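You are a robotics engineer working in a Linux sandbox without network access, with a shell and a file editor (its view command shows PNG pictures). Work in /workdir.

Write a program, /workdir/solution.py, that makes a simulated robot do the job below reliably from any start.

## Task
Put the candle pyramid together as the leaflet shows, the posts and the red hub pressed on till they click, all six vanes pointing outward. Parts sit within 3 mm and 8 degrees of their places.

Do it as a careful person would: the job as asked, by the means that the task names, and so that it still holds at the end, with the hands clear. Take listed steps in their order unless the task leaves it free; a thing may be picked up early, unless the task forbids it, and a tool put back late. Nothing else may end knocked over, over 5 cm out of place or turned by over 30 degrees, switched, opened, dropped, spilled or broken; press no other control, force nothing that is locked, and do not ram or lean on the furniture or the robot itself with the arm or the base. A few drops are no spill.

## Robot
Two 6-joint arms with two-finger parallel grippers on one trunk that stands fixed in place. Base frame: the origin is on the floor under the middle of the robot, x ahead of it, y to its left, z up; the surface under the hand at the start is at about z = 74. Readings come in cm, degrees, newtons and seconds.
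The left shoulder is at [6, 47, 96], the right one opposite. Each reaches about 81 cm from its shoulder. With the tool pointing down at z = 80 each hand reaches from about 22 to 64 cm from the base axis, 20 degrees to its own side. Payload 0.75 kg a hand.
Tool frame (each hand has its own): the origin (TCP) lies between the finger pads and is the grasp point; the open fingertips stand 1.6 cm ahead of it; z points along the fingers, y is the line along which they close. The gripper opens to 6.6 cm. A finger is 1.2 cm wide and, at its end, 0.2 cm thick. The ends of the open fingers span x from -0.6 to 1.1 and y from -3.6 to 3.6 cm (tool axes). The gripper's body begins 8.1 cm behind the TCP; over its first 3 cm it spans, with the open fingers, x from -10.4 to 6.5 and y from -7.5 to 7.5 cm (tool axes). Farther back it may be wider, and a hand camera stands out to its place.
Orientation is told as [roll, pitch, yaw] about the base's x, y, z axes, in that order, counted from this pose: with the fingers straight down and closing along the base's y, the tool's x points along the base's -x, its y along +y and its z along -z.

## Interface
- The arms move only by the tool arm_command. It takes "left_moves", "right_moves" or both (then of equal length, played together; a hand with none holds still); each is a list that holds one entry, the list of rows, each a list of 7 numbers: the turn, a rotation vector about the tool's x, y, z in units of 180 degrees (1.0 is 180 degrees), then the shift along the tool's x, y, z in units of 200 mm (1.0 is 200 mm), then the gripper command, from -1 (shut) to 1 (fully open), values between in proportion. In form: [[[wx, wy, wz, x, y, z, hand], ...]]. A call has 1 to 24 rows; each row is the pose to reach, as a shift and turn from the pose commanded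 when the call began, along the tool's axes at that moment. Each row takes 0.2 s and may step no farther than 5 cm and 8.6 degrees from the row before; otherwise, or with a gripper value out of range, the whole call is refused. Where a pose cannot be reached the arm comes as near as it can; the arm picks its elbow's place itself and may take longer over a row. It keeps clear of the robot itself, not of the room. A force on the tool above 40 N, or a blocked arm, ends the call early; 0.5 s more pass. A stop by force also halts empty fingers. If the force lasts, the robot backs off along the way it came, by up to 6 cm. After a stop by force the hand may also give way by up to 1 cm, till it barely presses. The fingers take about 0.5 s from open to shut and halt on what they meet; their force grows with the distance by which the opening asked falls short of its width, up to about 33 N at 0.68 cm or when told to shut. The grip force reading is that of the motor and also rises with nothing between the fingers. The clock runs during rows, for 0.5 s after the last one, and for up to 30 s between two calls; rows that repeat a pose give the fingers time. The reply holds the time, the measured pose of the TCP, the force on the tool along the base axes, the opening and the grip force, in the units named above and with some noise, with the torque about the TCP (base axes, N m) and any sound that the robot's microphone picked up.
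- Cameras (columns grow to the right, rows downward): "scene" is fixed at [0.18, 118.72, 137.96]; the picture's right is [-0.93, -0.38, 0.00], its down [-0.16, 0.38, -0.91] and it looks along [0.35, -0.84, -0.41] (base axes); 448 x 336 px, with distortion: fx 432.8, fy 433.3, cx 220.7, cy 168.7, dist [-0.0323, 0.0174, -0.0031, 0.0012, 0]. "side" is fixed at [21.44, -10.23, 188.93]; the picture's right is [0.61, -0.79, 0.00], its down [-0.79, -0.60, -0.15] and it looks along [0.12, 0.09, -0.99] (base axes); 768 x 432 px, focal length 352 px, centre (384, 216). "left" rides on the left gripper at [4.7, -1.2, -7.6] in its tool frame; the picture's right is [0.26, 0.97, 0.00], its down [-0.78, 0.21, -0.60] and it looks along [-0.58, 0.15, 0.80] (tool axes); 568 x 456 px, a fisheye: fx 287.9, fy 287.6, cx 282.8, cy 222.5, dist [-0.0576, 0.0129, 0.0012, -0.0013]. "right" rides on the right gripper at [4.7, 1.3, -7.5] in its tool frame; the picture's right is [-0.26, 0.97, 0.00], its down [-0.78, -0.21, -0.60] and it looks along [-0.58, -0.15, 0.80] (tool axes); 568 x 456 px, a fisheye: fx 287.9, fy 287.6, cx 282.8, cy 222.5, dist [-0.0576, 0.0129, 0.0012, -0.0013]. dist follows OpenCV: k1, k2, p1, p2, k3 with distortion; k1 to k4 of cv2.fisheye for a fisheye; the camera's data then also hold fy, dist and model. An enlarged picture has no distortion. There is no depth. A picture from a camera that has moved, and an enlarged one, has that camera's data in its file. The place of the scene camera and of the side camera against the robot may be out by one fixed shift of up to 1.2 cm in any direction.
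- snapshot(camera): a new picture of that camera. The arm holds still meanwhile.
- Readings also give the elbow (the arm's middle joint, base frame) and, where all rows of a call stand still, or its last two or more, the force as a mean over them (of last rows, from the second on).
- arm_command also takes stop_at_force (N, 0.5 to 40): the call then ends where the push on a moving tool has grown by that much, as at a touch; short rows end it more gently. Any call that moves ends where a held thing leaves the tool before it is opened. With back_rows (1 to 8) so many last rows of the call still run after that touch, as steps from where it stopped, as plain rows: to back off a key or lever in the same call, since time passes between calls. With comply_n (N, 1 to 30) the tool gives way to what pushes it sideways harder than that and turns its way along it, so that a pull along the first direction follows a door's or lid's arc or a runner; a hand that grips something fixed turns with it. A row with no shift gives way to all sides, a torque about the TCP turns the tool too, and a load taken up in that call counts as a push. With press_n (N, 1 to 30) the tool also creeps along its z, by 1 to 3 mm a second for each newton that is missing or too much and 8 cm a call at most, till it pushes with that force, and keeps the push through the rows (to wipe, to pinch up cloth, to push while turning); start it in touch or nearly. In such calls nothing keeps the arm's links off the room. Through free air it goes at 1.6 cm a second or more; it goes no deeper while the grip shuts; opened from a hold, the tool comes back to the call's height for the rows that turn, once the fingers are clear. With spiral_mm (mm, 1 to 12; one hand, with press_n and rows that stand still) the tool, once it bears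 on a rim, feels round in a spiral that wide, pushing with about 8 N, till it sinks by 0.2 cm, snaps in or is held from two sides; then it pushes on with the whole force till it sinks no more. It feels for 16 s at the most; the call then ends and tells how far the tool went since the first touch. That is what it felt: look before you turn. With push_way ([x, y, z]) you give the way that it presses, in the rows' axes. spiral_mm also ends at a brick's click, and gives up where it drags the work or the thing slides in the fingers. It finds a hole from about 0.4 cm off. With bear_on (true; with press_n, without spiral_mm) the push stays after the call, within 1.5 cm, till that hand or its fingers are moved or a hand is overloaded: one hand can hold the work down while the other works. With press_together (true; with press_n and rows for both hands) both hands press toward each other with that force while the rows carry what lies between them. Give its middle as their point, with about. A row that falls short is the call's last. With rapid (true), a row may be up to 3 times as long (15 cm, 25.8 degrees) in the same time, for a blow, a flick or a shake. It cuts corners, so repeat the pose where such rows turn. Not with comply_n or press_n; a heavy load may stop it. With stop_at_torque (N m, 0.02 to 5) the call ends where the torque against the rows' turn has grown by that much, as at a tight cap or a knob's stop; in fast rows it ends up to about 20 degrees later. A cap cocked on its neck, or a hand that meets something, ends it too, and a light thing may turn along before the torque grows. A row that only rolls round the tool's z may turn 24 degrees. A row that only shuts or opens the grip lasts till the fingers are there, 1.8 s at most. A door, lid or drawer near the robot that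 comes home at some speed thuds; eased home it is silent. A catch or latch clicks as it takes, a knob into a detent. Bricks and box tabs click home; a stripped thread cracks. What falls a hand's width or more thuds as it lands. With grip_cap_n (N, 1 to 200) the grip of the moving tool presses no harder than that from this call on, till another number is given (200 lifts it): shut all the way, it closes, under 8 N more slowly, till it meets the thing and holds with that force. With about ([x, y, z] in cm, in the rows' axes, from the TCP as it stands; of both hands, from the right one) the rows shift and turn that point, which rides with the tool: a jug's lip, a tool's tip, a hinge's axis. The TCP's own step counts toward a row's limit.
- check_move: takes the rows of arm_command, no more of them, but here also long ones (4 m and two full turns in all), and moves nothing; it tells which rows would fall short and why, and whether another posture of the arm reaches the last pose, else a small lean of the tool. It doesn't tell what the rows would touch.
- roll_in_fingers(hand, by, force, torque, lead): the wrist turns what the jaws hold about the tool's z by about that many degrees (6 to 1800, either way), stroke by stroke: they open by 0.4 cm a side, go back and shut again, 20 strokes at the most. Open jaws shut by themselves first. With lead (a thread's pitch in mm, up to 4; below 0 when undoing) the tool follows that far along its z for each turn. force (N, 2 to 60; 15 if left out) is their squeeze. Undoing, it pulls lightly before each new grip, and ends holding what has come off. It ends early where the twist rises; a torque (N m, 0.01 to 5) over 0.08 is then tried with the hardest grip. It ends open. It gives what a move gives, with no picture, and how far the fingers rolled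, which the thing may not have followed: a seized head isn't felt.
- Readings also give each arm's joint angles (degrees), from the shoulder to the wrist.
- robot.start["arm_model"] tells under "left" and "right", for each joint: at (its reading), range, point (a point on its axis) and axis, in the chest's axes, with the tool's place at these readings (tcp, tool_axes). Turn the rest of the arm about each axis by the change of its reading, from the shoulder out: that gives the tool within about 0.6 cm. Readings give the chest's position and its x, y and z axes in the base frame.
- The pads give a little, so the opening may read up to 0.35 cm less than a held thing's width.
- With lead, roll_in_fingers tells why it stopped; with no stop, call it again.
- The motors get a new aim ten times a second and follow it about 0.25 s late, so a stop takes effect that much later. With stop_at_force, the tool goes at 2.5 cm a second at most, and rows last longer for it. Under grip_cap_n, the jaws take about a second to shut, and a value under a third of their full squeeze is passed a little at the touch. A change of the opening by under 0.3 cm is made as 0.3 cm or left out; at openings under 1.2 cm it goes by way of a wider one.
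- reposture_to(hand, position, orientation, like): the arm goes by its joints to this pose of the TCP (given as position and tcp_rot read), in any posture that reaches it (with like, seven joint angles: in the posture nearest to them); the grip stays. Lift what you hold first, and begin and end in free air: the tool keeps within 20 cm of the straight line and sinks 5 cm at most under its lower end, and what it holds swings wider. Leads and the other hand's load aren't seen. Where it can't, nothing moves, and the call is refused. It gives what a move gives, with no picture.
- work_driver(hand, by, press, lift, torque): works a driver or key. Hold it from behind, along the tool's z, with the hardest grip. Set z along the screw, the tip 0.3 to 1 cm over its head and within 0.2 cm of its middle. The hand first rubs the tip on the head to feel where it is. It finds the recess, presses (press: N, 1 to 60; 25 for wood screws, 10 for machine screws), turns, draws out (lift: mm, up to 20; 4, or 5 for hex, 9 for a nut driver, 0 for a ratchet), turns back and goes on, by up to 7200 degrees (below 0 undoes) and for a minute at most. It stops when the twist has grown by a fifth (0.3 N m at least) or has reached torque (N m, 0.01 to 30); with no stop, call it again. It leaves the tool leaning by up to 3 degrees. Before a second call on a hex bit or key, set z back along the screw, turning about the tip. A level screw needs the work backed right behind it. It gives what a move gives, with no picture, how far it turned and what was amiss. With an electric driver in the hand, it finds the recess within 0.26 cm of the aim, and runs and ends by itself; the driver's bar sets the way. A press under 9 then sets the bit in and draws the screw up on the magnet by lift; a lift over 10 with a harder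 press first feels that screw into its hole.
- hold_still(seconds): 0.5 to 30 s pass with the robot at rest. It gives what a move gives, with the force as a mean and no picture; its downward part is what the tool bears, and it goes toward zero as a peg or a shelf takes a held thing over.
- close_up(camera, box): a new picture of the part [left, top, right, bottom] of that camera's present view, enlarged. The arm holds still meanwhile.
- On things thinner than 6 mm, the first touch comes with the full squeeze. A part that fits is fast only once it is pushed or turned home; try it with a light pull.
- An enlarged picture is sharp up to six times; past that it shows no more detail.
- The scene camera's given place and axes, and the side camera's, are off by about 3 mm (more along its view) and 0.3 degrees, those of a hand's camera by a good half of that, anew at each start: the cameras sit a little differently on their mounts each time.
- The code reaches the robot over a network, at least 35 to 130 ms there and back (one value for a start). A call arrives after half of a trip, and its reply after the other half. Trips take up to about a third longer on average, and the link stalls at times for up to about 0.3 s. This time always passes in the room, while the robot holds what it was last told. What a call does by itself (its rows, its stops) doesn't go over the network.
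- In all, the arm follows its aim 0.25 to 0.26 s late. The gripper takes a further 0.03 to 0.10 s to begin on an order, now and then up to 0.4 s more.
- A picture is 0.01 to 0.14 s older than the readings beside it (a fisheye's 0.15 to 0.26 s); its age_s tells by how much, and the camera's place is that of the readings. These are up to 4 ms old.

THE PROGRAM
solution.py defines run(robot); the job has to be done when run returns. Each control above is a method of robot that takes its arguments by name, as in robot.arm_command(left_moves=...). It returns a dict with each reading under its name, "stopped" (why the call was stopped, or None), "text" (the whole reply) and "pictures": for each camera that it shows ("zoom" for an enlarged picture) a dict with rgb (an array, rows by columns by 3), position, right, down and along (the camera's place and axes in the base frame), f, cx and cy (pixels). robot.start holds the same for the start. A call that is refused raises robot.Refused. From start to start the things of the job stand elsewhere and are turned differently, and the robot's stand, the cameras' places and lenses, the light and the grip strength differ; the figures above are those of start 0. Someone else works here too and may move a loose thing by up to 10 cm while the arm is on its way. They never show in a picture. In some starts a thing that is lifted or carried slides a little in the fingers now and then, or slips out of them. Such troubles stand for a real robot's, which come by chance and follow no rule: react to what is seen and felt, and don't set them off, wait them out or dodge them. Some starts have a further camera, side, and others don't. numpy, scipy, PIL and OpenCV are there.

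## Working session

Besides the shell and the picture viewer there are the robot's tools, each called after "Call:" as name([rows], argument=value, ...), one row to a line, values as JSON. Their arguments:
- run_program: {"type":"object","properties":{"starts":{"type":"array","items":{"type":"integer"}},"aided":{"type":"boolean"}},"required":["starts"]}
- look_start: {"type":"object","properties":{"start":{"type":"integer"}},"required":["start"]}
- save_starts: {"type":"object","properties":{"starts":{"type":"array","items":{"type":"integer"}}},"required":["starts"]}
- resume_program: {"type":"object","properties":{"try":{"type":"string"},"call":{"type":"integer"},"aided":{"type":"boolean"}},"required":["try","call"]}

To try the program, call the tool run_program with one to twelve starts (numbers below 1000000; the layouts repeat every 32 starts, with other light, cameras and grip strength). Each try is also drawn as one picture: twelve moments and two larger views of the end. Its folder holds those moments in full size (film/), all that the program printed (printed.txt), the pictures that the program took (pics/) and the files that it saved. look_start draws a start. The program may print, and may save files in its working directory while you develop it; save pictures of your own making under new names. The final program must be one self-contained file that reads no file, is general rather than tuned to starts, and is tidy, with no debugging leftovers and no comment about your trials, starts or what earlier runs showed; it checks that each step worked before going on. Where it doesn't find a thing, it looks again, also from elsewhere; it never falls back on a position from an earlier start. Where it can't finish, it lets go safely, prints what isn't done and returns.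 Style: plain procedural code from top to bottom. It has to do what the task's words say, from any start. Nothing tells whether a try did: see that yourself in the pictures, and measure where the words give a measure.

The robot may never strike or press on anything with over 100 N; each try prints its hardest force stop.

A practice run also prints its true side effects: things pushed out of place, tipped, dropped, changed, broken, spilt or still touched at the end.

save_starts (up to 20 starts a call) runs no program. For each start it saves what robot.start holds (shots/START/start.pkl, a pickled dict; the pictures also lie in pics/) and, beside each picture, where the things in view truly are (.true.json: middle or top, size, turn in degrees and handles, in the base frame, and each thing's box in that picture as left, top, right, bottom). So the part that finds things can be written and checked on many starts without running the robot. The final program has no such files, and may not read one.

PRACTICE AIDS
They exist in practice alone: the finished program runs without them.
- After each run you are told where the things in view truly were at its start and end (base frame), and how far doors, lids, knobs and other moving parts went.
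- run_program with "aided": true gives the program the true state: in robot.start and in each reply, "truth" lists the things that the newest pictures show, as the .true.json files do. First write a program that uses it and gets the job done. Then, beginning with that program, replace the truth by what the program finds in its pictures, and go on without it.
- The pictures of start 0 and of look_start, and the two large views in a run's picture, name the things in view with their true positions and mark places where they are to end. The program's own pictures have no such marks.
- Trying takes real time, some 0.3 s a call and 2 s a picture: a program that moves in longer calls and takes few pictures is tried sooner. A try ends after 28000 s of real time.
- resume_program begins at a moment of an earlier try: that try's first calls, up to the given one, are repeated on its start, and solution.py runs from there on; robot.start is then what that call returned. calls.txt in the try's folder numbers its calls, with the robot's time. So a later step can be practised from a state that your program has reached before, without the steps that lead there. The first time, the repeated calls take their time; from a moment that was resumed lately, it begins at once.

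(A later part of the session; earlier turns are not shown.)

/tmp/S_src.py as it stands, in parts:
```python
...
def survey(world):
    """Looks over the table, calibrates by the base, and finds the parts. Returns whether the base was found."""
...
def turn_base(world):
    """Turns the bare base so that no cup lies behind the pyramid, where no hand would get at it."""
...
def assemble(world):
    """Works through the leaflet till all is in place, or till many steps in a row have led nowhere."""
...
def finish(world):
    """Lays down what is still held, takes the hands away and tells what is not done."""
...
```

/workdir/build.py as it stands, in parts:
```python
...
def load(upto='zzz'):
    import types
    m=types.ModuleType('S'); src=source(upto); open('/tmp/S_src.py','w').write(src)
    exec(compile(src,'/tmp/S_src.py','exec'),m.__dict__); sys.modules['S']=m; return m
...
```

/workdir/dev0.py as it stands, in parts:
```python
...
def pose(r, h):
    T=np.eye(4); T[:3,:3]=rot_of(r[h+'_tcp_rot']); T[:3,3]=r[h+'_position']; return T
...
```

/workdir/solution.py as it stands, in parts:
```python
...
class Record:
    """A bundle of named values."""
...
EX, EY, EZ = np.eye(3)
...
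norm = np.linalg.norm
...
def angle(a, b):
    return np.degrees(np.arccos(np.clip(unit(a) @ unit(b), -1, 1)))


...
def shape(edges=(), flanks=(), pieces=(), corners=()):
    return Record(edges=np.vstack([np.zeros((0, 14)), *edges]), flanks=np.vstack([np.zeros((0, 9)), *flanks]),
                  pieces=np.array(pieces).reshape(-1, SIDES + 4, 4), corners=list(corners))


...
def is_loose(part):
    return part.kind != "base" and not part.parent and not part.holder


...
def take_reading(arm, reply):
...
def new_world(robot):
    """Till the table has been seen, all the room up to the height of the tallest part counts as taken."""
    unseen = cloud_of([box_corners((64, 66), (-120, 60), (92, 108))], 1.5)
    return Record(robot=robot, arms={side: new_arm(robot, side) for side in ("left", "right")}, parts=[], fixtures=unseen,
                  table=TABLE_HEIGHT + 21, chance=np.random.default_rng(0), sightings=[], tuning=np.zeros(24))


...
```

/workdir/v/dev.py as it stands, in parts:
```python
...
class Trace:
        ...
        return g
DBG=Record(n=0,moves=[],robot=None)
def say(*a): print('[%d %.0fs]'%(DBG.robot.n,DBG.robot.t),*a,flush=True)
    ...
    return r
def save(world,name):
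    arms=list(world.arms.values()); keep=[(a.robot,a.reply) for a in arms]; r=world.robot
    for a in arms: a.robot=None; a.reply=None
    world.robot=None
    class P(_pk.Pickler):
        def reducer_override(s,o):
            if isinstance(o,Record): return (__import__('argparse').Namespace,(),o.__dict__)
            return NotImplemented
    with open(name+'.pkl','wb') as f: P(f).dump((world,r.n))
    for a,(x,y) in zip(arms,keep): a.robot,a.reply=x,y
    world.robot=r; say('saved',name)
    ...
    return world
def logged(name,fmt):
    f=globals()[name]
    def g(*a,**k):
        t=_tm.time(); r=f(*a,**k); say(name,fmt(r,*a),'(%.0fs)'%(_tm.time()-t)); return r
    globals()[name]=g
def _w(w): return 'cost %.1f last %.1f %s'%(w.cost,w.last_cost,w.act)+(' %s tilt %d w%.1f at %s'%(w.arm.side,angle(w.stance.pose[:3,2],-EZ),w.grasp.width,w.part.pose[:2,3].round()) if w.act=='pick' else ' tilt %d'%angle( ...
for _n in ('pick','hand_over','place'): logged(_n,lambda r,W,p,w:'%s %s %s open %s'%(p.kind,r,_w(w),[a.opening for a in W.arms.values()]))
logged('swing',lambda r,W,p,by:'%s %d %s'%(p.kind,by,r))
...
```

```bash
cd /workdir && cat src/i2_find.py; cat build.py devv.py py; ls runs v
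```

```text
# ------------------------------------------------------ finding parts on the table

CELL, LAYER = 0.3, 0.45
FIELD_CORNER, FIELD_SIZE = np.array([12.0, -72.0]), (20, 280, 450)
FIELD_PAINTS = PAINTS[:7]


def leaning(*tilts):
    return [turn(tilt * EY) for tilt in tilts]


# How many there are, the main paint, the ways in which it may lie, its turns about the vertical,
# and how far above the table it may rest.
LYING = {
    "leaflet": (1, "white", leaning(0), range(-30, 31, 3), [0]),
    "wide rack": (3, "rack", leaning(0), range(0, 180, 5), [0]),
    "long rack": (2, "rack", leaning(0), range(0, 180, 5), [0]),
    "turntable": (1, "white", leaning(0, 20, 107), range(0, 360, 15), [0.2, 2.4]),
    "tree": (3, "green", leaning(0, 80, 102), range(0, 360, 20), [0, 1.2, 2.4]),
    "post": (3, "wood", leaning(0, 10, 80, 90), range(0, 360, 8), [0.2, 2.4]),
    "crown": (1, "brown", leaning(0) + [turn(tilt * EY) @ turn(a * EZ) for tilt in (12, 165) for a in (0, 60)],
              range(0, 360, 10), [0, 2.4]),
    "hub": (1, "red", leaning(0, 20, 143, 180), range(0, 360, 30), [0, 2.4]),
    "vane": (6, "wood", [R @ turn(roll * EX) for R in leaning(-13, 0, 13) for roll in range(-180, 180, 26)],
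             range(0, 360, 12), [0, 0.9, 2.4]),
    "candle": (3, "red", leaning(0, 75, 90, 105), range(0, 360, 15), [0.2, 2.4]),
}
LEAST_SCORE = {"vane": 0.57, "candle": 0.6, "crown": 0.55, "hub": 0.5, "wide rack": 0.35, "long rack": 0.35}


def mask_fingers(view):
    for corners in finger_corners(view.opening):
        cv2.fillConvexPoly(view.blind, cv2.convexHull(project(view, apply(view.tool, corners)).astype(np.int32)), 1)


def paint_field(views, floor):
    """For each cell of the room over a floor, and each paint, how well the views agree that it has that paint."""
    sums = np.zeros(FIELD_SIZE + (8,), np.float32)
    for view in views:
        seen = 1 - cv2.resize(view.blind, None, fx=0.5, fy=0.5, interpolation=cv2.INTER_AREA).astype(np.float32)
        maps = np.stack([paint_map(view, paint) * seen for paint in FIELD_PAINTS] + [seen], -1)
        to_pixels = np.array([[view.f, 0, view.centre[0] - 0.5], [0, view.f, view.centre[1] - 0.5], [0, 0, 2]]) @ view.pose[:3, :3].T
        cells = np.stack(np.meshgrid(*map(np.arange, FIELD_SIZE[1:]), indexing="ij"), -1) * CELL + FIELD_CORNER
        local = np.dstack([cells, np.full(FIELD_SIZE[1:], floor)]) - view.pose[:3, 3]
        weight = (np.clip((75 - norm(local, axis=2)) / 30, 0, 1) * (local @ view.pose[:3, 2] > 10)).astype(np.float32)
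        for k, layer in enumerate(sums):
            H = to_pixels @ np.column_stack([CELL * EY, CELL * EX, np.r_[FIELD_CORNER, floor + k * LAYER] - view.pose[:3, 3]])
            layer += weight[..., None] * cv2.warpPerspective(maps, H, FIELD_SIZE[:0:-1], flags=cv2.INTER_LINEAR | cv2.WARP_INVERSE_MAP)
    return np.ascontiguousarray(np.moveaxis(sums[..., :7] / (sums[..., 7:] + 0.3), -1, 0))


def probes(kind, R, lift):
    """Points in and beside a part that rests in an attitude, with their paints and weights, and the part's pose."""
    T = frame(-R @ MIDDLES[kind], R)
    T = shifted(T, (lift - apply(T, SOLIDS[kind].corners)[:, 2].min()) * EZ)
    S, eye = placed(SHAPES[kind], T), 500 * EZ
    edges = S.edges[S.edges[:, 13] < 2]
    inner = np.vstack([np.c_[edges[:, :3] - 0.17 * (edges[:, 6:9] + edges[:, 9:12]), edges[:, 12]], S.flanks[:, [0, 1, 2, 8]]])
    rows = outline(S, eye)
    outer = np.c_[rows[:, :3] + 0.6 * unit(rows[:, 6:9] * [1, 1, 0]), rows[:, 9]][rows[:, 10] == 0]
    outer = outer[~hidden(outer[:, :3] - 30 * EZ, eye, S.pieces)]
    groups = []
    for points, count, weight in ((inner, 40, 1), (outer, 24, -0.6)):
        points = points[(points[:, 2] < (FIELD_SIZE[0] - 1) * LAYER) & (points[:, 3] < len(FIELD_PAINTS))]
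        points = points[np.unique((points[:, :3] / 0.4).round(), axis=0, return_index=True)[1]]
        chosen = np.random.default_rng(0).permutation(np.linspace(0, len(points) - 1, count).astype(int))
        groups.append(np.c_[points[chosen], np.full(count, weight / count)])
    return np.vstack(groups), T


def mat_of(field):
    """The corners of the mat."""
    bare = cv2.morphologyEx((field[PAINTS.index("mat"), 0] > 0.5).astype(np.uint8), cv2.MORPH_OPEN, np.ones((9, 9)))
    cells = np.argwhere(bare)
    return FIELD_CORNER + CELL * np.array([cells.min(0), cells.max(0)])


def stands(T):
    return T[2, 2] > 0.995


def proposals(world, field, kind):
    """Poses in which a part would fill cells of its paint and have none beside it, the best first."""
    _, paint, attitudes, yaws, lifts = LYING[kind]
    likely = cv2.dilate(field[PAINTS.index(paint)].max(0), np.ones((3, 3)))
    for part in world.parts:
        if is_loose(part) and not part.lost and LYING[part.kind][1] == paint:
            for corners in SOLIDS[part.kind].bodies:
                cells = (apply(part.pose, corners)[:, :2] - FIELD_CORNER) / CELL
                cv2.fillConvexPoly(likely, cv2.convexHull(cells[:, ::-1].round().astype(np.int32)), 0)
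    seeds = np.argwhere(likely[::2, ::2] > 0.55) * 2
    places = FIELD_CORNER + CELL * seeds
    seeds = seeds[(places > world.mat[0] - 3).all(1) & (places < world.mat[1] + [20, 3]).all(1)]
    strides, flat, found = np.array(field.strides) // field.itemsize, field.ravel(), []
    for R in attitudes:
        for lift in lifts:
            points, T = probes(kind, R, lift)
            usual = stands(R) and lift == lifts[0]
            for yaw in yaws[:1] if kind in ROUND and stands(R) else yaws:
                cells = (apply(spin(yaw * EZ), points[:, :3]) / [CELL, CELL, LAYER]).round().astype(int)
                offsets = np.c_[points[:, 3].astype(int), cells[:, [2, 0, 1]]] @ strides
                spots = seeds[flat.take(seeds @ strides[2:] + offsets[:8, None], mode="clip").mean(0) > 0.4]
                scores = points[:, 4] @ flat.take(spots @ strides[2:] + offsets[:, None], mode="clip")
                for k in np.argsort(-scores)[:40 if usual else 12]:
                    found.append((scores[k] + 0.1 * usual, spots[k], yaw, T))
    found.sort(key=lambda entry: -entry[0])
    return np.array([frame([*(FIELD_CORNER + spot * CELL), world.table], turn(yaw * EZ)) @ T
                     for score, spot, yaw, T in found[:6000] if score > 0.25]).reshape(-1, 4, 4)


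def overlaps(kind, T, parts):
    """Whether a part in this pose would reach deep into one of the parts."""
    cloud = apply(T, SOLIDS[kind].cloud).astype(np.float32)
    for part in parts:
        planes, local = SOLIDS[part.kind].planes, apply(inv(pose_of(part)), cloud[::3])
        if norm(local.mean(0)) < 35:
            depth = (planes[..., :3] @ local.T + planes[..., 3:]).max(1).min(0)
            if (depth < (0.4 if part.kind[-4:] == kind[-4:] else -0.2)).mean() > 0.35:
                return True
    return False


def best_fit(world, views, kind, starts, known):
    """The best fit of a part, from several starting poses, to the nearest views."""
    middle, spot = MIDDLES[kind], apply(starts[0], MIDDLES[kind])
    views = [view for view in views if kind == "leaflet" or in_sight(view, project(view, spot))]
    views = sorted(views, key=lambda view: norm(view.pose[:3, 3] - spot))[:8]
    others = np.concatenate([np.zeros((0, SIDES + 4, 4))] + [SOLIDS[p.kind].planes @ inv(pose_of(p)) for p in known
                                                            if norm(pose_of(p)[:3, 3] - spot) < 16])
    slack = (10, 10, 10, 0.7, 0.7, 0.7) if kind in STEPS else (0.1, 0.1, 5, 1, 1, 0.05)

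    def fitted(T):
        return fit(views, [guess(SHAPES[kind], T, slack, middle, others)], (12, 8, 5, 3, 2), most=250)

    fits = [fitted(T) for T in starts]
    best = max(fits, key=lambda g: g.score)
    if kind == "vane":
        fits.append(fitted(best.pose @ frame(2.36 * EZ) @ spin(180 * EX)))
    if kind in ("post", "candle", "crown") and best.pose[2, 2] ** 2 > 0.9:
        upright = probes(kind, np.eye(3), LYING[kind][4][0])[1]
        R = turn(bearing_of(best.pose[:3, 0]) * EZ)
        fits.append(fitted(frame([*apply(best.pose, middle)[:2], world.table], R) @ upright))
    return max(fits, key=lambda g: g.score + 0.03 * stands(g.pose))


def find(world, views, field, kind, count):
    """Fits of up to so many parts of a kind that are not among the known ones."""
    known, least = [part for part in world.parts if not part.lost], LEAST_SCORE.get(kind, 0.42)
    poses, middle = proposals(world, field, kind), MIDDLES[kind]
    marks = np.array([middle, middle + 3 * EZ] + [middle + 3 * EX] * (kind not in ROUND))
    found, tries = [], 2 * count + 6
    while len(poses) and tries and sum(g.score > least + 0.05 for g in found) < count:
        places = marks @ poses[:, :3, :3].transpose(0, 2, 1) + poses[:, None, :3, 3]
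        near, starts = norm((places[:, 0] - places[0, 0])[:, :2], axis=1) < 2, []
        for k in np.flatnonzero(near):
            if len(starts) < 4 and all(norm(places[k] - places[j], axis=1).max() > 1.6 for j in starts):
                starts.append(k)
        starts, poses = poses[starts], poses[~near]
        if not overlaps(kind, starts[0], known):
            best, tries = best_fit(world, views, kind, starts, known), tries - 1
            if best.score > least and not overlaps(kind, best.pose, known):
                found.append(best)
                known.append(new_part(kind, best.pose))
    return sorted(found, key=lambda g: -g.score)[:count]


def new_part(kind, pose):
    return Record(kind=kind, pose=pose, parent=None, holder=None, lost=False)
import glob,sys
def source(upto="zzz"):
    fs=sorted(glob.glob('/workdir/src/*.py'),key=lambda f:f.split('/')[-1].split('_')[0])
    return ''.join(open(f).read() for f in fs if f.split('/')[-1]<upto)
def load(upto='zzz'):
    import types
    m=types.ModuleType('S'); src=source(upto); open('/tmp/S_src.py','w').write(src)
    exec(compile(src,'/tmp/S_src.py','exec'),m.__dict__); sys.modules['S']=m; return m
if __name__=='__main__':
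    src=source()
    for f in sys.argv[1:]: src+='\n\n'+open(f).read()
    open('/workdir/solution.py','w').write(src); print(len(src.splitlines()),'lines')
import sys; sys.path.insert(0,'/workdir')
import build; S=build.load()
from S import *
import pickle,time
np.set_printoptions(precision=2,suppress=True,linewidth=170)
def campose(p):
    R=np.stack([p['right'],p['down'],p['along']],1); u,_,v=np.linalg.svd(R); return frame(p['position'],u@v)
def draw(view,items,scale=1):
    im=np.clip(view.rgb,0,255).astype(np.uint8)[:,:,::-1].copy()
    if scale!=1: im=cv2.resize(im,None,fx=scale,fy=scale,interpolation=cv2.INTER_CUBIC)
    for it in items:
        E=seen_edges(view,it[0],it[1],most=2000)
        for p,k in zip(E.pixels,E.kinds):
            u,v=((p+0.5)*scale-0.5).round().astype(int); im[v,u]=it[2] if len(it)>2 else [(255,0,255),(255,255,0),(0,255,0)][k]
    return im
def grid(ims,cols,out='v/a.png',w=None):
    if w: ims=[cv2.resize(i,(w,int(i.shape[0]*w/i.shape[1])),interpolation=cv2.INTER_AREA) for i in ims]
    h=max(i.shape[0] for i in ims); ww=max(i.shape[1] for i in ims)
    ims=[cv2.copyMakeBorder(i,0,h-i.shape[0],0,ww-i.shape[1],cv2.BORDER_CONSTANT) for i in ims]
    while len(ims)%cols: ims.append(np.zeros_like(ims[0]))
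    cv2.imwrite('/workdir/'+out,np.vstack([np.hstack(ims[i:i+cols]) for i in range(0,len(ims),cols)]))
def refine_params(make,p,free,items,rounds=2,reach=4,slack=(20,20,20,5,5,5),sig=0.3):
    """items: list of [views, T]; Gauss-Newton on shape parameters and poses together"""
    p=dict(p); p0=dict(p)
    for it in range(rounds):
        M=make(**p); Ms=[make(**{**p,k:p[k]+1e-4}) for k in free]
        H=np.diag([1/(sig*(30 if k.startswith('deg') else 1))**2 for k in free]); g=H@np.array([p0[k]-p[k] for k in free]); sc=[]
        for item in items:
            views,T=item[:2]; sl=item[2] if len(item)>2 else slack
            r=fit(views,[guess(M,T,sl)],reaches=(reach,reach,3)); item[1]=T=r.pose; sc.append(r.score)
            A=np.zeros((len(free)+6,)*2); b=np.zeros(len(free)+6)
            for view in views:
                E=seen_edges(view,M,T,most=3000)
                if len(E.points)<6: continue
                off,st=match_edges(view,E,reach); eye=apply(inv(T),view.pose[:3,3])
                J=pixel_jacobian(view,apply(T,E.points),E.normals,T[:3,3]); base=outline(M,eye); cols=[]
                for m in Ms:
                    o=outline(m,eye)
                    if len(o)!=len(base):
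                        from scipy.spatial import cKDTree
                        d,i=cKDTree(o[:,:3]).query(E.points); P=np.where((d<2e-3)[:,None],o[i,:3],E.points)
                    else: P=o[E.index,:3]
                    cols.append(((project(view,apply(T,P))-E.pixels)*E.normals).sum(1)/1e-4)
                J=np.hstack([np.array(cols).T,J]); w=st/(1+(off/(reach/2))**2)**2/4
                A+=J.T@(J*w[:,None]); b+=J.T@(w*off)
            n=len(free); A[n:,n:]+=np.diag(1/np.array(sl,float)**2); K=A[:n,n:]@inv(A[n:,n:])
            H+=A[:n,:n]-K@A[n:,:n]; g+=b[:n]-K@b[n:]
        d=np.linalg.solve(H,g)
        for k,x in zip(free,d): p[k]+=x
    sd=np.sqrt(np.diag(inv(H)))
    print('score %.2f min %.2f'%(np.mean(sc),min(sc)),' '.join('%s=%.3f(%.3f)'%(k,p[k],s) for k,s in zip(free,sd)))
    return p
def loadw(path):
    class U(pickle.Unpickler):
        def find_class(s,m,n): return Record if n=='Namespace' else super().find_class(m,n)
    return U(open(path,'rb')).load()[0]
#!/bin/bash
cd /workdir; OMP_NUM_THREADS=1 OPENBLAS_NUM_THREADS=1 PYTHONPATH=$PYTHONPATH:/workdir:/workdir/v exec python3 "$@"
runs:
002_start0
003_start0
004_start0
005_start0
006_start0
006_start2
006_start4
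007_start0
008_start0
008_start4
009_start0
010_start0
011_start0
012_start0
013_start0
014_start0
015_start1
015_start2
016_start0
017_start0
018_start0
019_start0
020_start0
021_start0
022_start0
023_start0
024_start0
025_start0
026_start0
027_start0
028_start0
029_start0
029_start1
029_start2
029_start3
029_start4
029_start5
029_start6
029_start7

v:
a.png
b.png
basefits.pkl
cal.pkl
cal0.py
cal2.pkl
carve.py
col.py
d6.py
dev.py
devlog.py
dump.py
exp6.py
exp7.py
exp8.py
fitbase.py
fr.py
fr2.py
fr3.py
kin1.py
kin2.py
kindata.pkl
l1
l3
log1.pkl
log2_418.pkl
log2_463.pkl
log2_525.pkl
log3.pkl
log4_3564.pkl
log4_3775.pkl
log5.pkl
log6.pkl
log7.pkl
m1.py
mont.py
parts.py
run10.py
run11.py
run12.py
run13.py
run14.py
run8.py
run9.py
scenes.png
sv.py
t1.py
t10.py
t2.py
t3.py
t4.py
t5.py
t6.py
t7.py
t8.py
t9.py
truth.py
w0.py
```

```bash
cd /workdir && python3 - <<'E'
s=open('v/dev.py').read()
a=s.index('def save(world,name)'); b=s.index('def logged(')
s=s[:a]+'''def save(world):
    arms=list(world.arms.values()); keep=[(a.robot,a.reply) for a in arms]; r=world.robot
    if r.last is None or 'left_position' not in r.last or r.n==DBG.saved: return
    for a in arms: a.robot=None; a.reply=None
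    world.robot=None; lens=[a.lens for a in arms]; DBG.saved=r.n
    for a in arms: a.lens={**a.lens,'rgb':np.zeros(a.lens['rgb'].shape[:2]+(0,),np.uint8)}
    class P(_pk.Pickler):
        def reducer_override(s,o):
            if isinstance(o,Record): return (__import__('argparse').Namespace,(),o.__dict__)
            return NotImplemented
    with open('ck_%d_%.1f.pkl'%(r.n,r.t),'wb') as f: P(f).dump((world,r.n))
    for a,(x,y),l in zip(arms,keep,lens): a.robot,a.reply,a.lens=x,y,l
    world.robot=r
def restore(robot):
    class U(_pk.Unpickler):
        def find_class(s,m,n): return Record if n=='Namespace' else super().find_class(m,n)
    import glob
    t=robot.start['time_s']; best=None
    for f in sorted(glob.glob('/workdir/runs/*/ck_*.pkl')):
        dt=abs(float(f.split('_')[-1][:-4])-t)
        if dt<40:
            world,n=U(open(f,'rb')).load()
            d=sum(norm(a.read[:3,3]-robot.start[a.side+'_position']) for a in world.arms.values())+dt/100
            if best is None or d<=best[0]: best=(d,world,n,f)
    d,world,n,f=best; print('restored',f,round(d,2),t)
    robot=DBG.robot=world.robot=Trace(robot,n); robot.t=t
    for a in world.arms.values(): a.robot=robot; a.reply=robot.start; take_reading(a,robot.start); a.aim=None
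    world.spoiled={}
    if 'patch' in globals(): patch(world)
    return world
'''+s[b:]
s=s.replace("'cost %.1f last %.1f %s'%(w.cost,w.last_cost,w.act)","'cost %.1f %s by %d'%(w.cost,w.act,w.by)").replace("DBG=Record(n=0,","DBG=Record(saved=-1,n=0,")
s=s.replace("""(' %s tilt %d w%.1f at %s'%(w.arm.side,angle(w.stance.pose[:3,2],-EZ),w.grasp.width,w.part.pose[:2,3].round()) if w.act=='pick' else ' tilt %d'%angle(w.stance.pose[:3,2],-EZ) if w.act=='place' else '')""",
"""(' %s tilt %d w%.1f/%.1f at %s'%(w.arm.side,angle(w.stance.pose[:3,2],-EZ),w.grasp.width,w.grasp.plain.width,w.part.pose[:2,3].round()) if w.act=='pick' else ' tilt %d'%angle(w.stance.pose[:3,2],-EZ) if w.act=='place' else ' w%.1f'%w.grasp.width)""")
s=s.replace("'%s %s %s open %s'%(p.kind,r,_w(w),[a.opening for a in W.arms.values()]))","'%s %s open %s clicks %d'%(p.kind,r,[a.opening for a in W.arms.values()],sum(a.clicks for a in W.arms.values())))")
s+='''
logged('next_way',lambda r,W,k:'== %s %s'%(k,_w(r) if r.cost<np.inf else 'NO WAY'))
logged('look_for_lost',lambda r,W:'parts %d'%len(W.parts))
logged('set_down',lambda r,W,a:str(r)); logged('inspect',lambda r,W:str(r)); logged('sits_well',lambda r,W,p,*a:'%s %s'%(p.kind,r))
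logged('take_stock',lambda r,W,v:'%s views %d %s'%(r,len(v),' '.join('%s%s'%(p.kind[:4],'?'*p.lost) for p in W.parts if is_loose(p) and (p.lost or not r))))
logged('tune_by_base',lambda r,W,*a:'%s table %.2f %s'%(None if r is None else r[:3,3],W.table,W.tuning.reshape(2,12)[:,:6].ravel()))
_work_on=work_on
def work_on(world,kind):
    save(world)
    if _os.path.exists('/workdir/STOP') or _os.path.exists('STOP') or DBG.stop(world,kind): raise SystemExit
    return _work_on(world,kind)
DBG.stop=lambda world,kind:False
_inspect=inspect
def inspect(world):
    save(world); return _inspect(world)
def run(robot):
    import resource,traceback
    try:
        if robot.start['time_s']>0: world=restore(robot)
        else:
            DBG.robot=Trace(robot); world=new_world(DBG.robot)
            if not survey(world): print('NO BASE'); return
            for p in world.parts: print('  ',p.kind,p.pose[:3,3].round(1),p.pose[:3,2].round(2))
            save(world); say('surveyed; MB',resource.getrusage(0).ru_maxrss//1024)
        if not any(p.parent or p.holder for p in world.parts): turn_base(world)
        assemble(world); finish(world); say('end; MB',resource.getrusage(0).ru_maxrss//1024)
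    except SystemExit: say('stopped by request')
    except Exception: print(traceback.format_exc()[-1500:])
'''
open('v/dev.py','w').write(s)
E
python3 build.py v/dev.py && ./py -c "
import time;t=time.time();exec(open('solution.py').read());print(time.time()-t)"; free -m; df -h /workdir /tmp | cat; du -sh runs; grep -c . runs/028_start0/calls.txt; tail -3 runs/028_start0/calls.txt
```

```text
2494 lines
1.5177900791168213
               total        used        free      shared  buff/cache   available
Mem:            3984         360        3458          13         389        3624
Swap:              0           0           0
Filesystem      Size  Used Avail Use% Mounted on
/dev/vda        252G  2.4G   79G   3% /
/dev/vda        252G  2.4G   79G   3% /
674M	runs
560
558 844.7 s arm_command
559 847.6 s arm_command
560 847.7 s close_up
```

Call:
run_program(starts=[0,1,3,5])

```text
start 0: the program ran to its end; ended at 1903 s after 1180 calls; force stops 0; side effects: none; picture: runs/030_start0/film.png
truly, at the start (base frame, cm): pyramid base middle [46.3, 4.2, 75.9], turned -7.0 degrees; turntable middle [55.0, 23.2, 84.2], turned -90.0 degrees; fir tree middle [29.5, 32.2, 77.4], turned 118.0 degrees; candle middle [33.5, -26.3, 77.7], turned -90.0 degrees; fir tree middle [40.9, 40.5, 77.4], turned -98.0 degrees; candle middle [33.5, -31.8, 77.7], turned -90.0 degrees; fir tree middle [40.3, 27.7, 77.4], turned 133.0 degrees; candle middle [33.5, -37.3, 77.7], turned -90.0 degrees; three-armed crown middle [55.0, 39.9, 75.3], turned -38.0 degrees; vane middle [49.1, -29.4, 75.4], turned -108.0 degrees; vane middle [44.6, -16.3, 75.1], turned 153.0 degrees; vane middle [49.0, -40.6, 75.1], turned -92.0 degrees; vane middle [37.3, -45.5, 75.1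], turned -57.0 degrees; vane middle [65.6, -26.7, 75.1], turned -35.0 degrees; vane middle [69.6, -38.9, 75.1], turned -92.0 degrees; post middle [36.0, 41.7, 82.4], turned -90.0 degrees
truly, at the end (base frame, cm): pyramid base middle [46.1, 4.1, 75.9], turned -7.0 degrees; turntable middle [46.1, 4.1, 85.2], turned 25.0 degrees; fir tree middle [43.4, 6.0, 80.8], turned -164.0 degrees; candle middle [42.5, -24.1, 74.7], turned -92.0 degrees; fir tree middle [45.8, 0.8, 80.8], turned 115.0 degrees; candle middle [33.5, -31.8, 77.7], turned -90.0 degrees; fir tree middle [49.1, 5.5, 80.8], turned 48.0 degrees; candle middle [47.9, -37.4, 74.7], turned -178.0 degrees; three-armed crown middle [45.1, 2.7, 91.2], turned -127.0 degrees; vane middle [52.5, 7.2, 95.9], turned 25.0 degrees; vane middle [46.7, 11.2, 95.9], turned 85.0 degrees; vane middle [52.0, 0.0, 95.9], turned -35.0 degrees; vane middle [45.5, -3.0, 95.9], turned -95.0 degrees; vane middle [39.6, 1.0, 95.9], turned -155.0 degrees; vane middle [40.2, 8.2, 95.9], turned 145.0 degrees; post middle [41.8, -1.7, 83.3], turned -90.0 degrees
/167 0.72/39 [ 3. -9. 76.] [-1.  -0.5  0. ]
[1096 1725s]   d261 amiss candle 0.59/229 0.90/57 [ 10. -15.  69.] [-0.5 -0.5 -0. ]
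[1096 1725s] sits_well candle False (2s)
[1096 1725s] place candle False open [2.48, 2.64] clicks 4 (31s)
[1096 1725s] next_way == candle cost 4.3 pick by 0 right tilt 84 w1.4/1.4 at [38.  5.] (12s)
[1103 1752s]   d262 fit candle r 0.92 n63 turn [-0.1  1.1 -0. ] shift [-0.1  -0.05 -0.2 ] 0.0s
[1105 1754s]   d263 fit candle r 0.91 n126 turn [-1.   0.6 -0. ] shift [-0.01 -0.03  0.01] 0.0s
[1111 1764s] pick candle True open [2.48, 1.08] clicks 4 (37s)
[1112 1764s]   d264 fit candle r 0.73 n51 turn [ 1.7 -1.4 -0. ] shift [-0.01 -0.   -0.06] 0.0s
[1112 1764s] next_way == candle cost 4.2 place by 0 tilt 82 (0s)
[1114 1765s]   d265 seat candle 0.56/276 [  2.  53. 391.] [ 2.  -1.1  0. ]
[1116 1768s]   d266 seat candle 0.51/286 [ -7.  -7. 227.] [0.2 0.1 0. ]
[1122 1774s]   d267 amiss candle 0.48/250 0.73/36 [11. 12. 64.] [ 0.4  0.4 -0. ]
[1128 1782s]   d268 amiss candle 0.60/300 0.91/63 [11. 18. 74.] [ 0.5 -0.4  0. ]
[1128 1782s] sits_well candle False (2s)
[1128 1782s] place candle False open [2.48, 2.48] clicks 4 (32s)
[1128 1782s] next_way == candle cost 5.4 pick by 0 left tilt 74 w1.4/1.4 at [37.  5.] (17s)
[1135 1814s]   d269 fit candle l 0.86 n65 turn [-0.1  0.6  0. ] shift [-0.19  0.02  0.13] 0.0s
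[1137 1816s]   d270 fit candle l 0.84 n129 turn [0.6 0.7 0. ] shift [ 0.05 -0.07  0.04] 0.0s
[1140 1822s] pick candle True open [1.08, 2.48] clicks 4 (36s)
[1141 1822s]   d271 fit candle l 0.64 n55 turn [-0.6 -1.1  0. ] shift [-0.08 -0.03 -0.04] 0.0s
[1141 1822s] next_way == candle cost 5.5 place by 0 tilt 73 (0s)
[1143 1823s]   d272 seat candle 0.58/208 [ -7. -24. 373.] [-1.1 -1.2  0. ]
[1145 1825s]   d273 seat candle 0.58/184 [ 22.   3. 239.] [-0.9 -1.1  0. ]
[1155 1837s]   d274 amiss candle 0.54/161 0.73/40 [ 6. -7. 76.] [-1.5 -1.   0. ]
[1161 1845s]   d275 amiss candle 0.60/250 0.91/65 [ 7. -8. 66.] [-0.6 -0.7 -0. ]
[1161 1845s] sits_well candle False (2s)
[1161 1845s] place candle False open [2.48, 2.48] clicks 4 (46s)
[1161 1845s] next_way == candle cost 5.3 pick by 0 right tilt 84 w1.4/1.4 at [37.  5.] (16s)
[1168 1876s]   d276 fit candle r 0.92 n63 turn [-0.2  1.3 -0. ] shift [-0.05 -0.14 -0.23] 0.0s
[1170 1878s]   d277 fit candle r 0.87 n125 turn [ 1.1 -0.7  0. ] shift [0.05 0.11 0.03] 0.0s
[1173 1884s] pick candle True open [2.48, 1.05] clicks 4 (37s)
[1179 1899s] set_down True (16s)
Not done: 3 x candle
[1180 1903s] end; MB 629

start 1: the program ran to its end; ended at 1140 s after 607 calls; force stops 0; side effects: none; picture: runs/030_start1/film.png
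truly, at the start (base frame, cm): pyramid base middle [47.0, -2.3, 75.9], turned 0.0 degrees; turntable middle [60.9, 17.5, 83.3], turned -35.0 degrees; fir tree middle [30.1, 23.6, 77.4], turned -164.0 degrees; candle middle [33.5, -31.3, 77.7], turned -90.0 degrees; fir tree middle [31.2, 14.4, 77.4], turned -115.0 degrees; candle middle [33.5, -36.8, 77.7], turned -90.0 degrees; fir tree middle [26.2, 14.7, 77.4], turned 63.0 degrees; candle middle [33.5, -42.3, 77.7], turned -90.0 degrees; three-armed crown middle [54.7, 37.3, 75.3], turned 126.0 degrees; vane middle [31.3, 6.0, 75.1], turned 99.0 degrees; vane middle [52.0, -23.2, 76.3], turned -90.0 degrees; vane middle [64.6, -22.5, 75.1], turned -105.0 degrees; vane middle [43.0, -35.7, 75.5], turned 36.0 degrees; vane middle [77.4, -31.5, 75.1], turned -6.0 degrees; vane middle [44.0, -19.9, 75.5], turned 80.0 degrees; post middle [36.0, 36.7, 82.4], turned -90.0 degrees
truly, at the end (base frame, cm): pyramid base middle [47.0, -2.3, 75.9], turned 0.0 degrees; turntable middle [52.9, 23.4, 76.9], turned 137.0 degrees; fir tree middle [30.1, 23.6, 77.4], turned -164.0 degrees; candle middle [33.5, -31.3, 77.7], turned -90.0 degrees; fir tree middle [31.6, 14.8, 77.4], turned -114.0 degrees; candle middle [33.5, -36.8, 77.7], turned -90.0 degrees; fir tree middle [26.2, 14.7, 77.4], turned 63.0 degrees; candle middle [33.5, -42.3, 77.7], turned -90.0 degrees; three-armed crown middle [54.7, 37.3, 75.3], turned 126.0 degrees; vane middle [33.2, 11.8, 75.1], turned 167.0 degrees; vane middle [52.0, -23.2, 76.3], turned -90.0 degrees; vane middle [64.6, -22.5, 75.1], turned -105.0 degrees; vane middle [43.0, -35.7, 75.5], turned 36.0 degrees; vane middle [77.4, -31.5, 75.1], turned -6.0 degrees; vane middle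 [44.0, -19.9, 75.5], turned 80.0 degrees; post middle [36.0, 36.7, 82.4], turned -90.0 degrees
d267 fit vane r 0.86 n331 turn [-0.5  1.5 -0.5] shift [-0.02 -0.01  0.1 ] 0.0s
[555 1040s]   d268 fit vane r 0.84 n384 turn [-1.7  0.  -1.6] shift [ 0.08  0.2  -0.1 ] 0.1s
[555 1040s]   d269 fit vane r 0.71 n243 turn [ 0.1  0.1 -2.2] shift [-0.11 -0.02  0.12] 0.0s
[555 1040s] take_stock True views 4  (0s)
[555 1040s] look_for_lost parts 25 (38s)
[555 1040s] next_way == turntable cost 7.1 place by 0 tilt 102 (0s)
[559 1049s]   d270 seat NOT SEEN turntable 0.00/0
[559 1049s] place turntable False open [0.13, 6.59] clicks 0 (13s)
[560 1049s]   d271 fit turntable l 0.59 n71 turn [-3.  -2.2 -0.1] shift [-0.04 -0.05  0.01] 0.0s
[575 1075s]   d272 fit base r 0.76 n2159 turn [-0.  -0.   0.1] shift [ 1.02  0.11 -0.01] 1.1s
[575 1075s]   d273 fit base r 0.76 n2159 turn [-0. -0. -0.] shift [ 0.  0. -0.] 0.2s
[575 1075s]   d274 fit crown r 0.81 n814 turn [-0.3 -0.4 -0.2] shift [-0.04  0.39 -0.08] 0.1s
[575 1075s]   d275 fit vane r 0.83 n545 turn [0.5 1.  0.4] shift [-0.05 -0.02 -0.03] 0.1s
[575 1075s]   d276 fit vane r 0.81 n415 turn [-0.2 -0.5  0.3] shift [ 0.01  0.03 -0.12] 0.1s
[575 1075s]   d277 fit vane r 0.76 n654 turn [-0.2  0.3  0.9] shift [ 0.02 -0.09 -0.04] 0.1s
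[575 1075s] take_stock True views 4  (0s)
[575 1075s] look_for_lost parts 25 (39s)
[575 1075s] next_way == turntable cost 8.0 place by 0 tilt 98 (0s)
[579 1084s]   d278 seat NOT SEEN turntable 0.00/0
[579 1084s] place turntable False open [0.11, 6.59] clicks 0 (11s)
[580 1084s]   d279 fit turntable l 0.50 n69 turn [-0.8 -0.7 -0. ] shift [ 0.01 -0.02  0.  ] 0.0s
[593 1107s]   d280 fit base r 0.78 n2233 turn [-0.  -0.  -0.1] shift [-0.16  1.    0.01] 1.0s
[593 1107s]   d281 fit base r 0.78 n2233 turn [-0.  0.  0.] shift [-0. -0.  0.] 0.3s
[593 1107s]   d282 fit tree r 0.72 n205 turn [ 0.5  0.5 -0. ] shift [0.04 0.34 0.09] 0.0s
[593 1107s]   d283 fit vane r 0.82 n580 turn [ 0.1  0.  -0.2] shift [ 0.02 -0.02  0.04] 0.1s
[593 1107s]   d284 fit vane r 0.81 n587 turn [ 0.9 -2.4  0.2] shift [ 0.01 -0.04  0.04] 0.1s
[593 1107s]   d285 fit vane r 0.82 n578 turn [-0.7  0.2  0.6] shift [ 0.04 -0.2   0.15] 0.1s
[593 1107s] take_stock True views 4  (0s)
[593 1107s] look_for_lost parts 25 (35s)
[593 1107s] next_way == turntable cost 9.0 place by 0 tilt 97 (0s)
[597 1116s]   d286 seat NOT SEEN turntable 0.00/0
[597 1116s] place turntable False open [0.11, 6.59] clicks 0 (15s)
[603 1130s] set_down True (18s)
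Not done: 1 x turntable, 3 x tree, 3 x post, 1 x crown, 1 x hub, 6 x vane, 3 x candle
[607 1140s] end; MB 630

start 3: the program ran to its end; ended at 2447 s after 1236 calls; force stops 0; side effects: pyramid table on the floor; picture: runs/030_start3/film.png
truly, at the start (base frame, cm): pyramid base middle [55.0, -11.3, 75.9], turned 177.0 degrees; turntable middle [60.0, 8.2, 84.2], turned -90.0 degrees; fir tree middle [35.5, 19.6, 77.4], turned -6.0 degrees; candle middle [38.5, -41.3, 77.7], turned -90.0 degrees; fir tree middle [39.7, -11.8, 77.4], turned 145.0 degrees; candle middle [38.5, -46.8, 77.7], turned -90.0 degrees; fir tree middle [49.5, 4.0, 77.4], turned -54.0 degrees; candle middle [38.5, -52.3, 77.7], turned -90.0 degrees; three-armed crown middle [57.0, 25.8, 75.3], turned 151.0 degrees; vane middle [33.8, -30.6, 75.3], turned -97.0 degrees; vane middle [48.9, -54.3, 75.1], turned -146.0 degrees; vane middle [63.4, -34.8, 75.1], turned 133.0 degrees; vane middle [50.5, -43.3, 75.5], turned -115.0 degrees; vane middle [57.0, -47.7, 76.3], turned -90.0 degrees; vane middle [66.6, -49.6, 75.3], turned 159.0 degrees; post middle [41.0, 26.7, 82.4], turned -90.0 degrees
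truly, at the end (base frame, cm): pyramid base middle [54.0, -9.1, 75.9], turned 149.0 degrees; turntable middle [112.9, 85.3, 9.3], turned -60.0 degrees; fir tree middle [35.5, 19.6, 77.4], turned -6.0 degrees; candle middle [38.5, -41.3, 77.7], turned -90.0 degrees; fir tree middle [39.7, -11.8, 77.4], turned 145.0 degrees; candle middle [38.5, -46.8, 77.7], turned -90.0 degrees; fir tree middle [49.5, 4.0, 77.4], turned -54.0 degrees; candle middle [38.5, -52.3, 77.7], turned -90.0 degrees; three-armed crown middle [57.0, 25.8, 75.3], turned 151.0 degrees; vane middle [33.8, -30.6, 75.3], turned -97.0 degrees; vane middle [48.9, -54.3, 75.1], turned -146.0 degrees; vane middle [63.4, -34.8, 75.1], turned 133.0 degrees; vane middle [50.5, -43.3, 75.5], turned -115.0 degrees; vane middle [57.0, -47.7, 76.3], turned -90.0 degrees; vane middle [66.6, -49.6, 75.3], turned 159.0 degrees; post middle [41.0, 26.7, 82.4], turned -90.0 degrees
1180 2329s]   d407 fit candle l 0.82 n317 turn [-0.6  0.4 -0. ] shift [ 0.   -0.1  -0.06] 0.1s
[1180 2329s]   d408 fit candle l 0.79 n233 turn [0.5 0.7 0. ] shift [-0.04 -0.03 -0.  ] 0.1s
[1180 2329s]   d409 fit candle l 0.79 n248 turn [-0.3 -0.1  0. ] shift [-0.11 -0.05  0.15] 0.1s
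[1180 2329s] take_stock False views 20 leaf wide wide wide long long tree tree tree post post post crow hub vane vane vane vane vane vane cand cand cand (5s)
[1180 2329s] look_for_lost parts 24 (105s)
[1233 2432s]   d410 fit base l 0.66 n2944 turn [ 0.2 -0.1  0.2] shift [ 0.03 -0.03 -0.01] 0.5s
[1233 2432s]   d411 fit tree r 0.60 n656 turn [0.6 0.8 0. ] shift [ 0.01 -0.02  0.07] 0.1s
[1233 2432s]   d412 fit tree l 0.59 n629 turn [-0.8 -0.7  0.1] shift [ 0.12 -0.05 -0.09] 0.1s
[1233 2432s]   d413 fit tree r 0.56 n747 turn [ 1.9 -0.3  0.1] shift [0.1  0.12 0.07] 0.1s
[1233 2432s]   d414 fit post l 0.46 n1088 turn [-0.4 -0.7 -0. ] shift [-0.06 -0.07  0.1 ] 0.2s
[1233 2432s]   d415 fit post l 0.50 n1007 turn [-0.3 -1.5 -0. ] shift [-0.06 -0.1  -0.01] 0.2s
[1233 2432s]   d416 fit post l 0.52 n994 turn [-0.1  0.1 -0. ] shift [ 0.1   0.05 -0.06] 0.2s
[1233 2432s]   d417 fit crown l 0.71 n2736 turn [ 0.2 -0.3  0.2] shift [-0.03 -0.04 -0.  ] 0.3s
[1233 2432s]   d418 fit hub r 0.73 n1809 turn [ 0.3 -0.1 -0.2] shift [ 0.06  0.01 -0.03] 0.2s
[1233 2432s]   d419 fit vane r 0.82 n1146 turn [-0.2 -0.2 -0.8] shift [ 0.05  0.05 -0.05] 0.1s
[1233 2432s]   d420 fit vane l 0.71 n1227 turn [-0.  -0.1 -0.2] shift [ 0.03  0.05 -0.03] 0.1s
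[1233 2432s]   d421 fit vane l 0.65 n1205 turn [-0.9 -1.3 -0. ] shift [-0.07  0.07  0.15] 0.2s
[1233 2432s]   d422 fit vane l 0.72 n1137 turn [ 0.2 -0.5  0. ] shift [ 0.01 -0.   -0.  ] 0.1s
[1233 2432s]   d423 fit vane r 0.71 n1072 turn [-0.4 -0.3  0.3] shift [ 0.    0.01 -0.02] 0.1s
[1233 2432s]   d424 fit vane r 0.64 n1141 turn [-5.6 -1.8 -2. ] shift [-0.23 -0.27  0.26] 0.1s
[1233 2432s]   d425 fit candle r 0.73 n350 turn [ 0.1 -0.   0. ] shift [-0.01  0.07  0.05] 0.1s
[1233 2432s]   d426 fit candle l 0.66 n326 turn [-0.5 -0.7  0. ] shift [ 0.06  0.01 -0.04] 0.1s
[1233 2432s]   d427 fit candle l 0.69 n341 turn [ 0.3 -0.3 -0. ] shift [ 0.05 -0.   -0.11] 0.1s
[1233 2432s] take_stock False views 20 leaf wide wide wide long long tree tree tree post post post crow hub vane vane vane vane vane vane cand cand cand (5s)
[1233 2432s] look_for_lost parts 24 (100s)
Not done: 1 x turntable, 3 x tree, 3 x post, 1 x crown, 1 x hub, 6 x vane, 3 x candle
[1236 2447s] end; MB 651

start 5: the program ran to its end; ended at 963 s after 580 calls; force stops 0; side effects: pyramid vane0 is still touched; picture: runs/030_start5/film.png
truly, at the start (base frame, cm): pyramid base middle [48.5, 3.4, 75.9], turned 4.0 degrees; turntable middle [55.0, 23.3, 84.2], turned -90.0 degrees; fir tree middle [45.1, 16.4, 75.2], turned -172.0 degrees; candle middle [33.5, -26.3, 77.7], turned -90.0 degrees; fir tree middle [30.7, -1.0, 77.4], turned 140.0 degrees; candle middle [33.5, -31.8, 77.7], turned -90.0 degrees; fir tree middle [41.2, 31.2, 77.4], turned 167.0 degrees; candle middle [33.5, -37.3, 77.7], turned -90.0 degrees; three-armed crown middle [55.2, 39.1, 75.3], turned 76.0 degrees; vane middle [45.0, -18.2, 76.3], turned -90.0 degrees; vane middle [52.0, -18.2, 76.3],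 turned -90.0 degrees; vane middle [60.9, -23.1, 75.1], turned 145.0 degrees; vane middle [45.1, -32.0, 75.1], turned 139.0 degrees; vane middle [74.3, -38.9, 75.1], turned -11.0 degrees; vane middle [59.0, -32.7, 76.3], turned -90.0 degrees; post middle [36.0, 41.7, 82.4], turned -90.0 degrees
truly, at the end (base frame, cm): pyramid base middle [49.6, -1.9, 75.9], turned 9.0 degrees; turntable middle [48.3, -1.0, 85.7], turned 78.0 degrees; fir tree middle [50.7, 2.3, 81.8], turned 33.0 degrees; candle middle [33.5, -26.3, 77.7], turned -90.0 degrees; fir tree middle [45.9, -4.9, 78.5], turned 125.0 degrees; candle middle [33.5, -31.8, 77.7], turned -90.0 degrees; fir tree middle [46.4, -1.8, 80.3], turned 37.0 degrees; candle middle [33.5, -37.3, 77.7], turned -90.0 degrees; three-armed crown middle [50.5, -1.5, 83.8], turned -13.0 degrees; vane middle [29.1, -49.8, 106.7], turned -180.0 degrees; vane middle [44.2, 6.5, 95.2], turned 92.0 degrees; vane middle [60.9, -23.1, 75.1], turned 145.0 degrees; vane middle [45.1, -32.0, 75.1], turned 139.0 degrees; vane middle [74.3, -38.9, 75.1], turned -11.0 degrees; vane middle [38.6, 2.6, 93.2], turned 151.0 degrees; post middle [47.1, -8.6, 83.4], turned -129.0 degrees
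0.1s
[560 910s]   d157 fit candle l 0.83 n300 turn [-0.6 -0.1  0. ] shift [-0.    0.12  0.09] 0.1s
[560 910s] take_stock False views 10 leaf wide wide wide long long turn? tree? tree? tree? post? post post crow? hub? vane vane? vane vane vane cand cand cand (13s)
[580 963s]   d158 fit base l 0.58 n1729 turn [-0.2 -0.2  0. ] shift [-0.01  0.    0.  ] 0.4s
[580 963s]   d159 fit post l 0.02 n1154 turn [0.  1.4 1.1] shift [ 0.07 -0.13  0.31] 0.2s
[580 963s]   d160 fit post l 0.60 n756 turn [-0.   0.1 -0. ] shift [-0.    0.01 -0.02] 0.2s
[580 963s]   d161 fit vane l 0.64 n1139 turn [ 1.8 -0.1 -1.1] shift [-0.03  0.17  0.13] 0.2s
[580 963s]   d162 fit vane l 0.65 n1060 turn [ 0.1 -0.1  0.2] shift [ 0.02 -0.02 -0.01] 0.2s
[580 963s]   d163 fit vane l 0.71 n912 turn [ 0.1 -0.   0. ] shift [-0.01  0.    0.  ] 0.2s
[580 963s]   d164 fit vane l 0.19 n835 turn [-0.6 -1.6  0.8] shift [ 0.09  0.15 -0.64] 0.1s
[580 963s]   d165 fit candle l 0.88 n211 turn [ 0.7 -0.5 -0. ] shift [ 0.03 -0.02  0.13] 0.1s
[580 963s]   d166 fit candle l 0.82 n271 turn [-0.4 -0.3 -0. ] shift [ 0.01 -0.03 -0.08] 0.1s
[580 963s]   d167 fit candle l 0.87 n362 turn [ 0.  -0.2  0. ] shift [ 0.   -0.03  0.  ] 0.1s
[580 963s] take_stock False views 20 leaf wide wide wide long long turn? tree? tree? tree? post? post? post crow? hub? vane vane? vane vane vane? cand cand cand (20s)
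[580 963s] look_for_lost parts 15 (262s)
Traceback (most recent call last):
  File "solution.py", line 2492, in run
    assemble(world); finish(world); say('end; MB',resource.getrusage(0).ru_maxrss//1024)
    ~~~~~~~~^^^^^^^
  File "solution.py", line 2338, in assemble
    work_on(world, kinds[0])
    ~~~~~~~^^^^^^^^^^^^^^^^^
  File "solution.py", line 2477, in work_on
    return _work_on(world,kind)
  File "solution.py", line 2294, in work_on
    way = next_way(world, kind)
  File "solution.py", line 2442, in g
    t=_tm.time(); r=f(*a,**k); say(name,fmt(r,*a),'(%.0fs)'%(_tm.time()-t)); return r
                    ~^^^^^^^^
  File "solution.py", line 2284, in next_way
    search, held = new_search(world, kind, seats_to_fill(world, kind)), [part for part in world.parts if part.holder]
                   ~~~~~~~~~~^^^^^^^^^^^^^^^^^^^^^^^^^^^^^^^^^^^^^^^^^
  File "solution.py", line 1210, in new_search
    turn_in_mind(world, carrier, by)
    ~~~~~~~~~~~~^^^^^^^^^^^^^^^^^^^^
  File "solution.py", line 1435, in turn_in_mind
    if part.kind == "base":
       ^^^^^^^^^
AttributeError: 'NoneType' object has no attribute 'kind'
```

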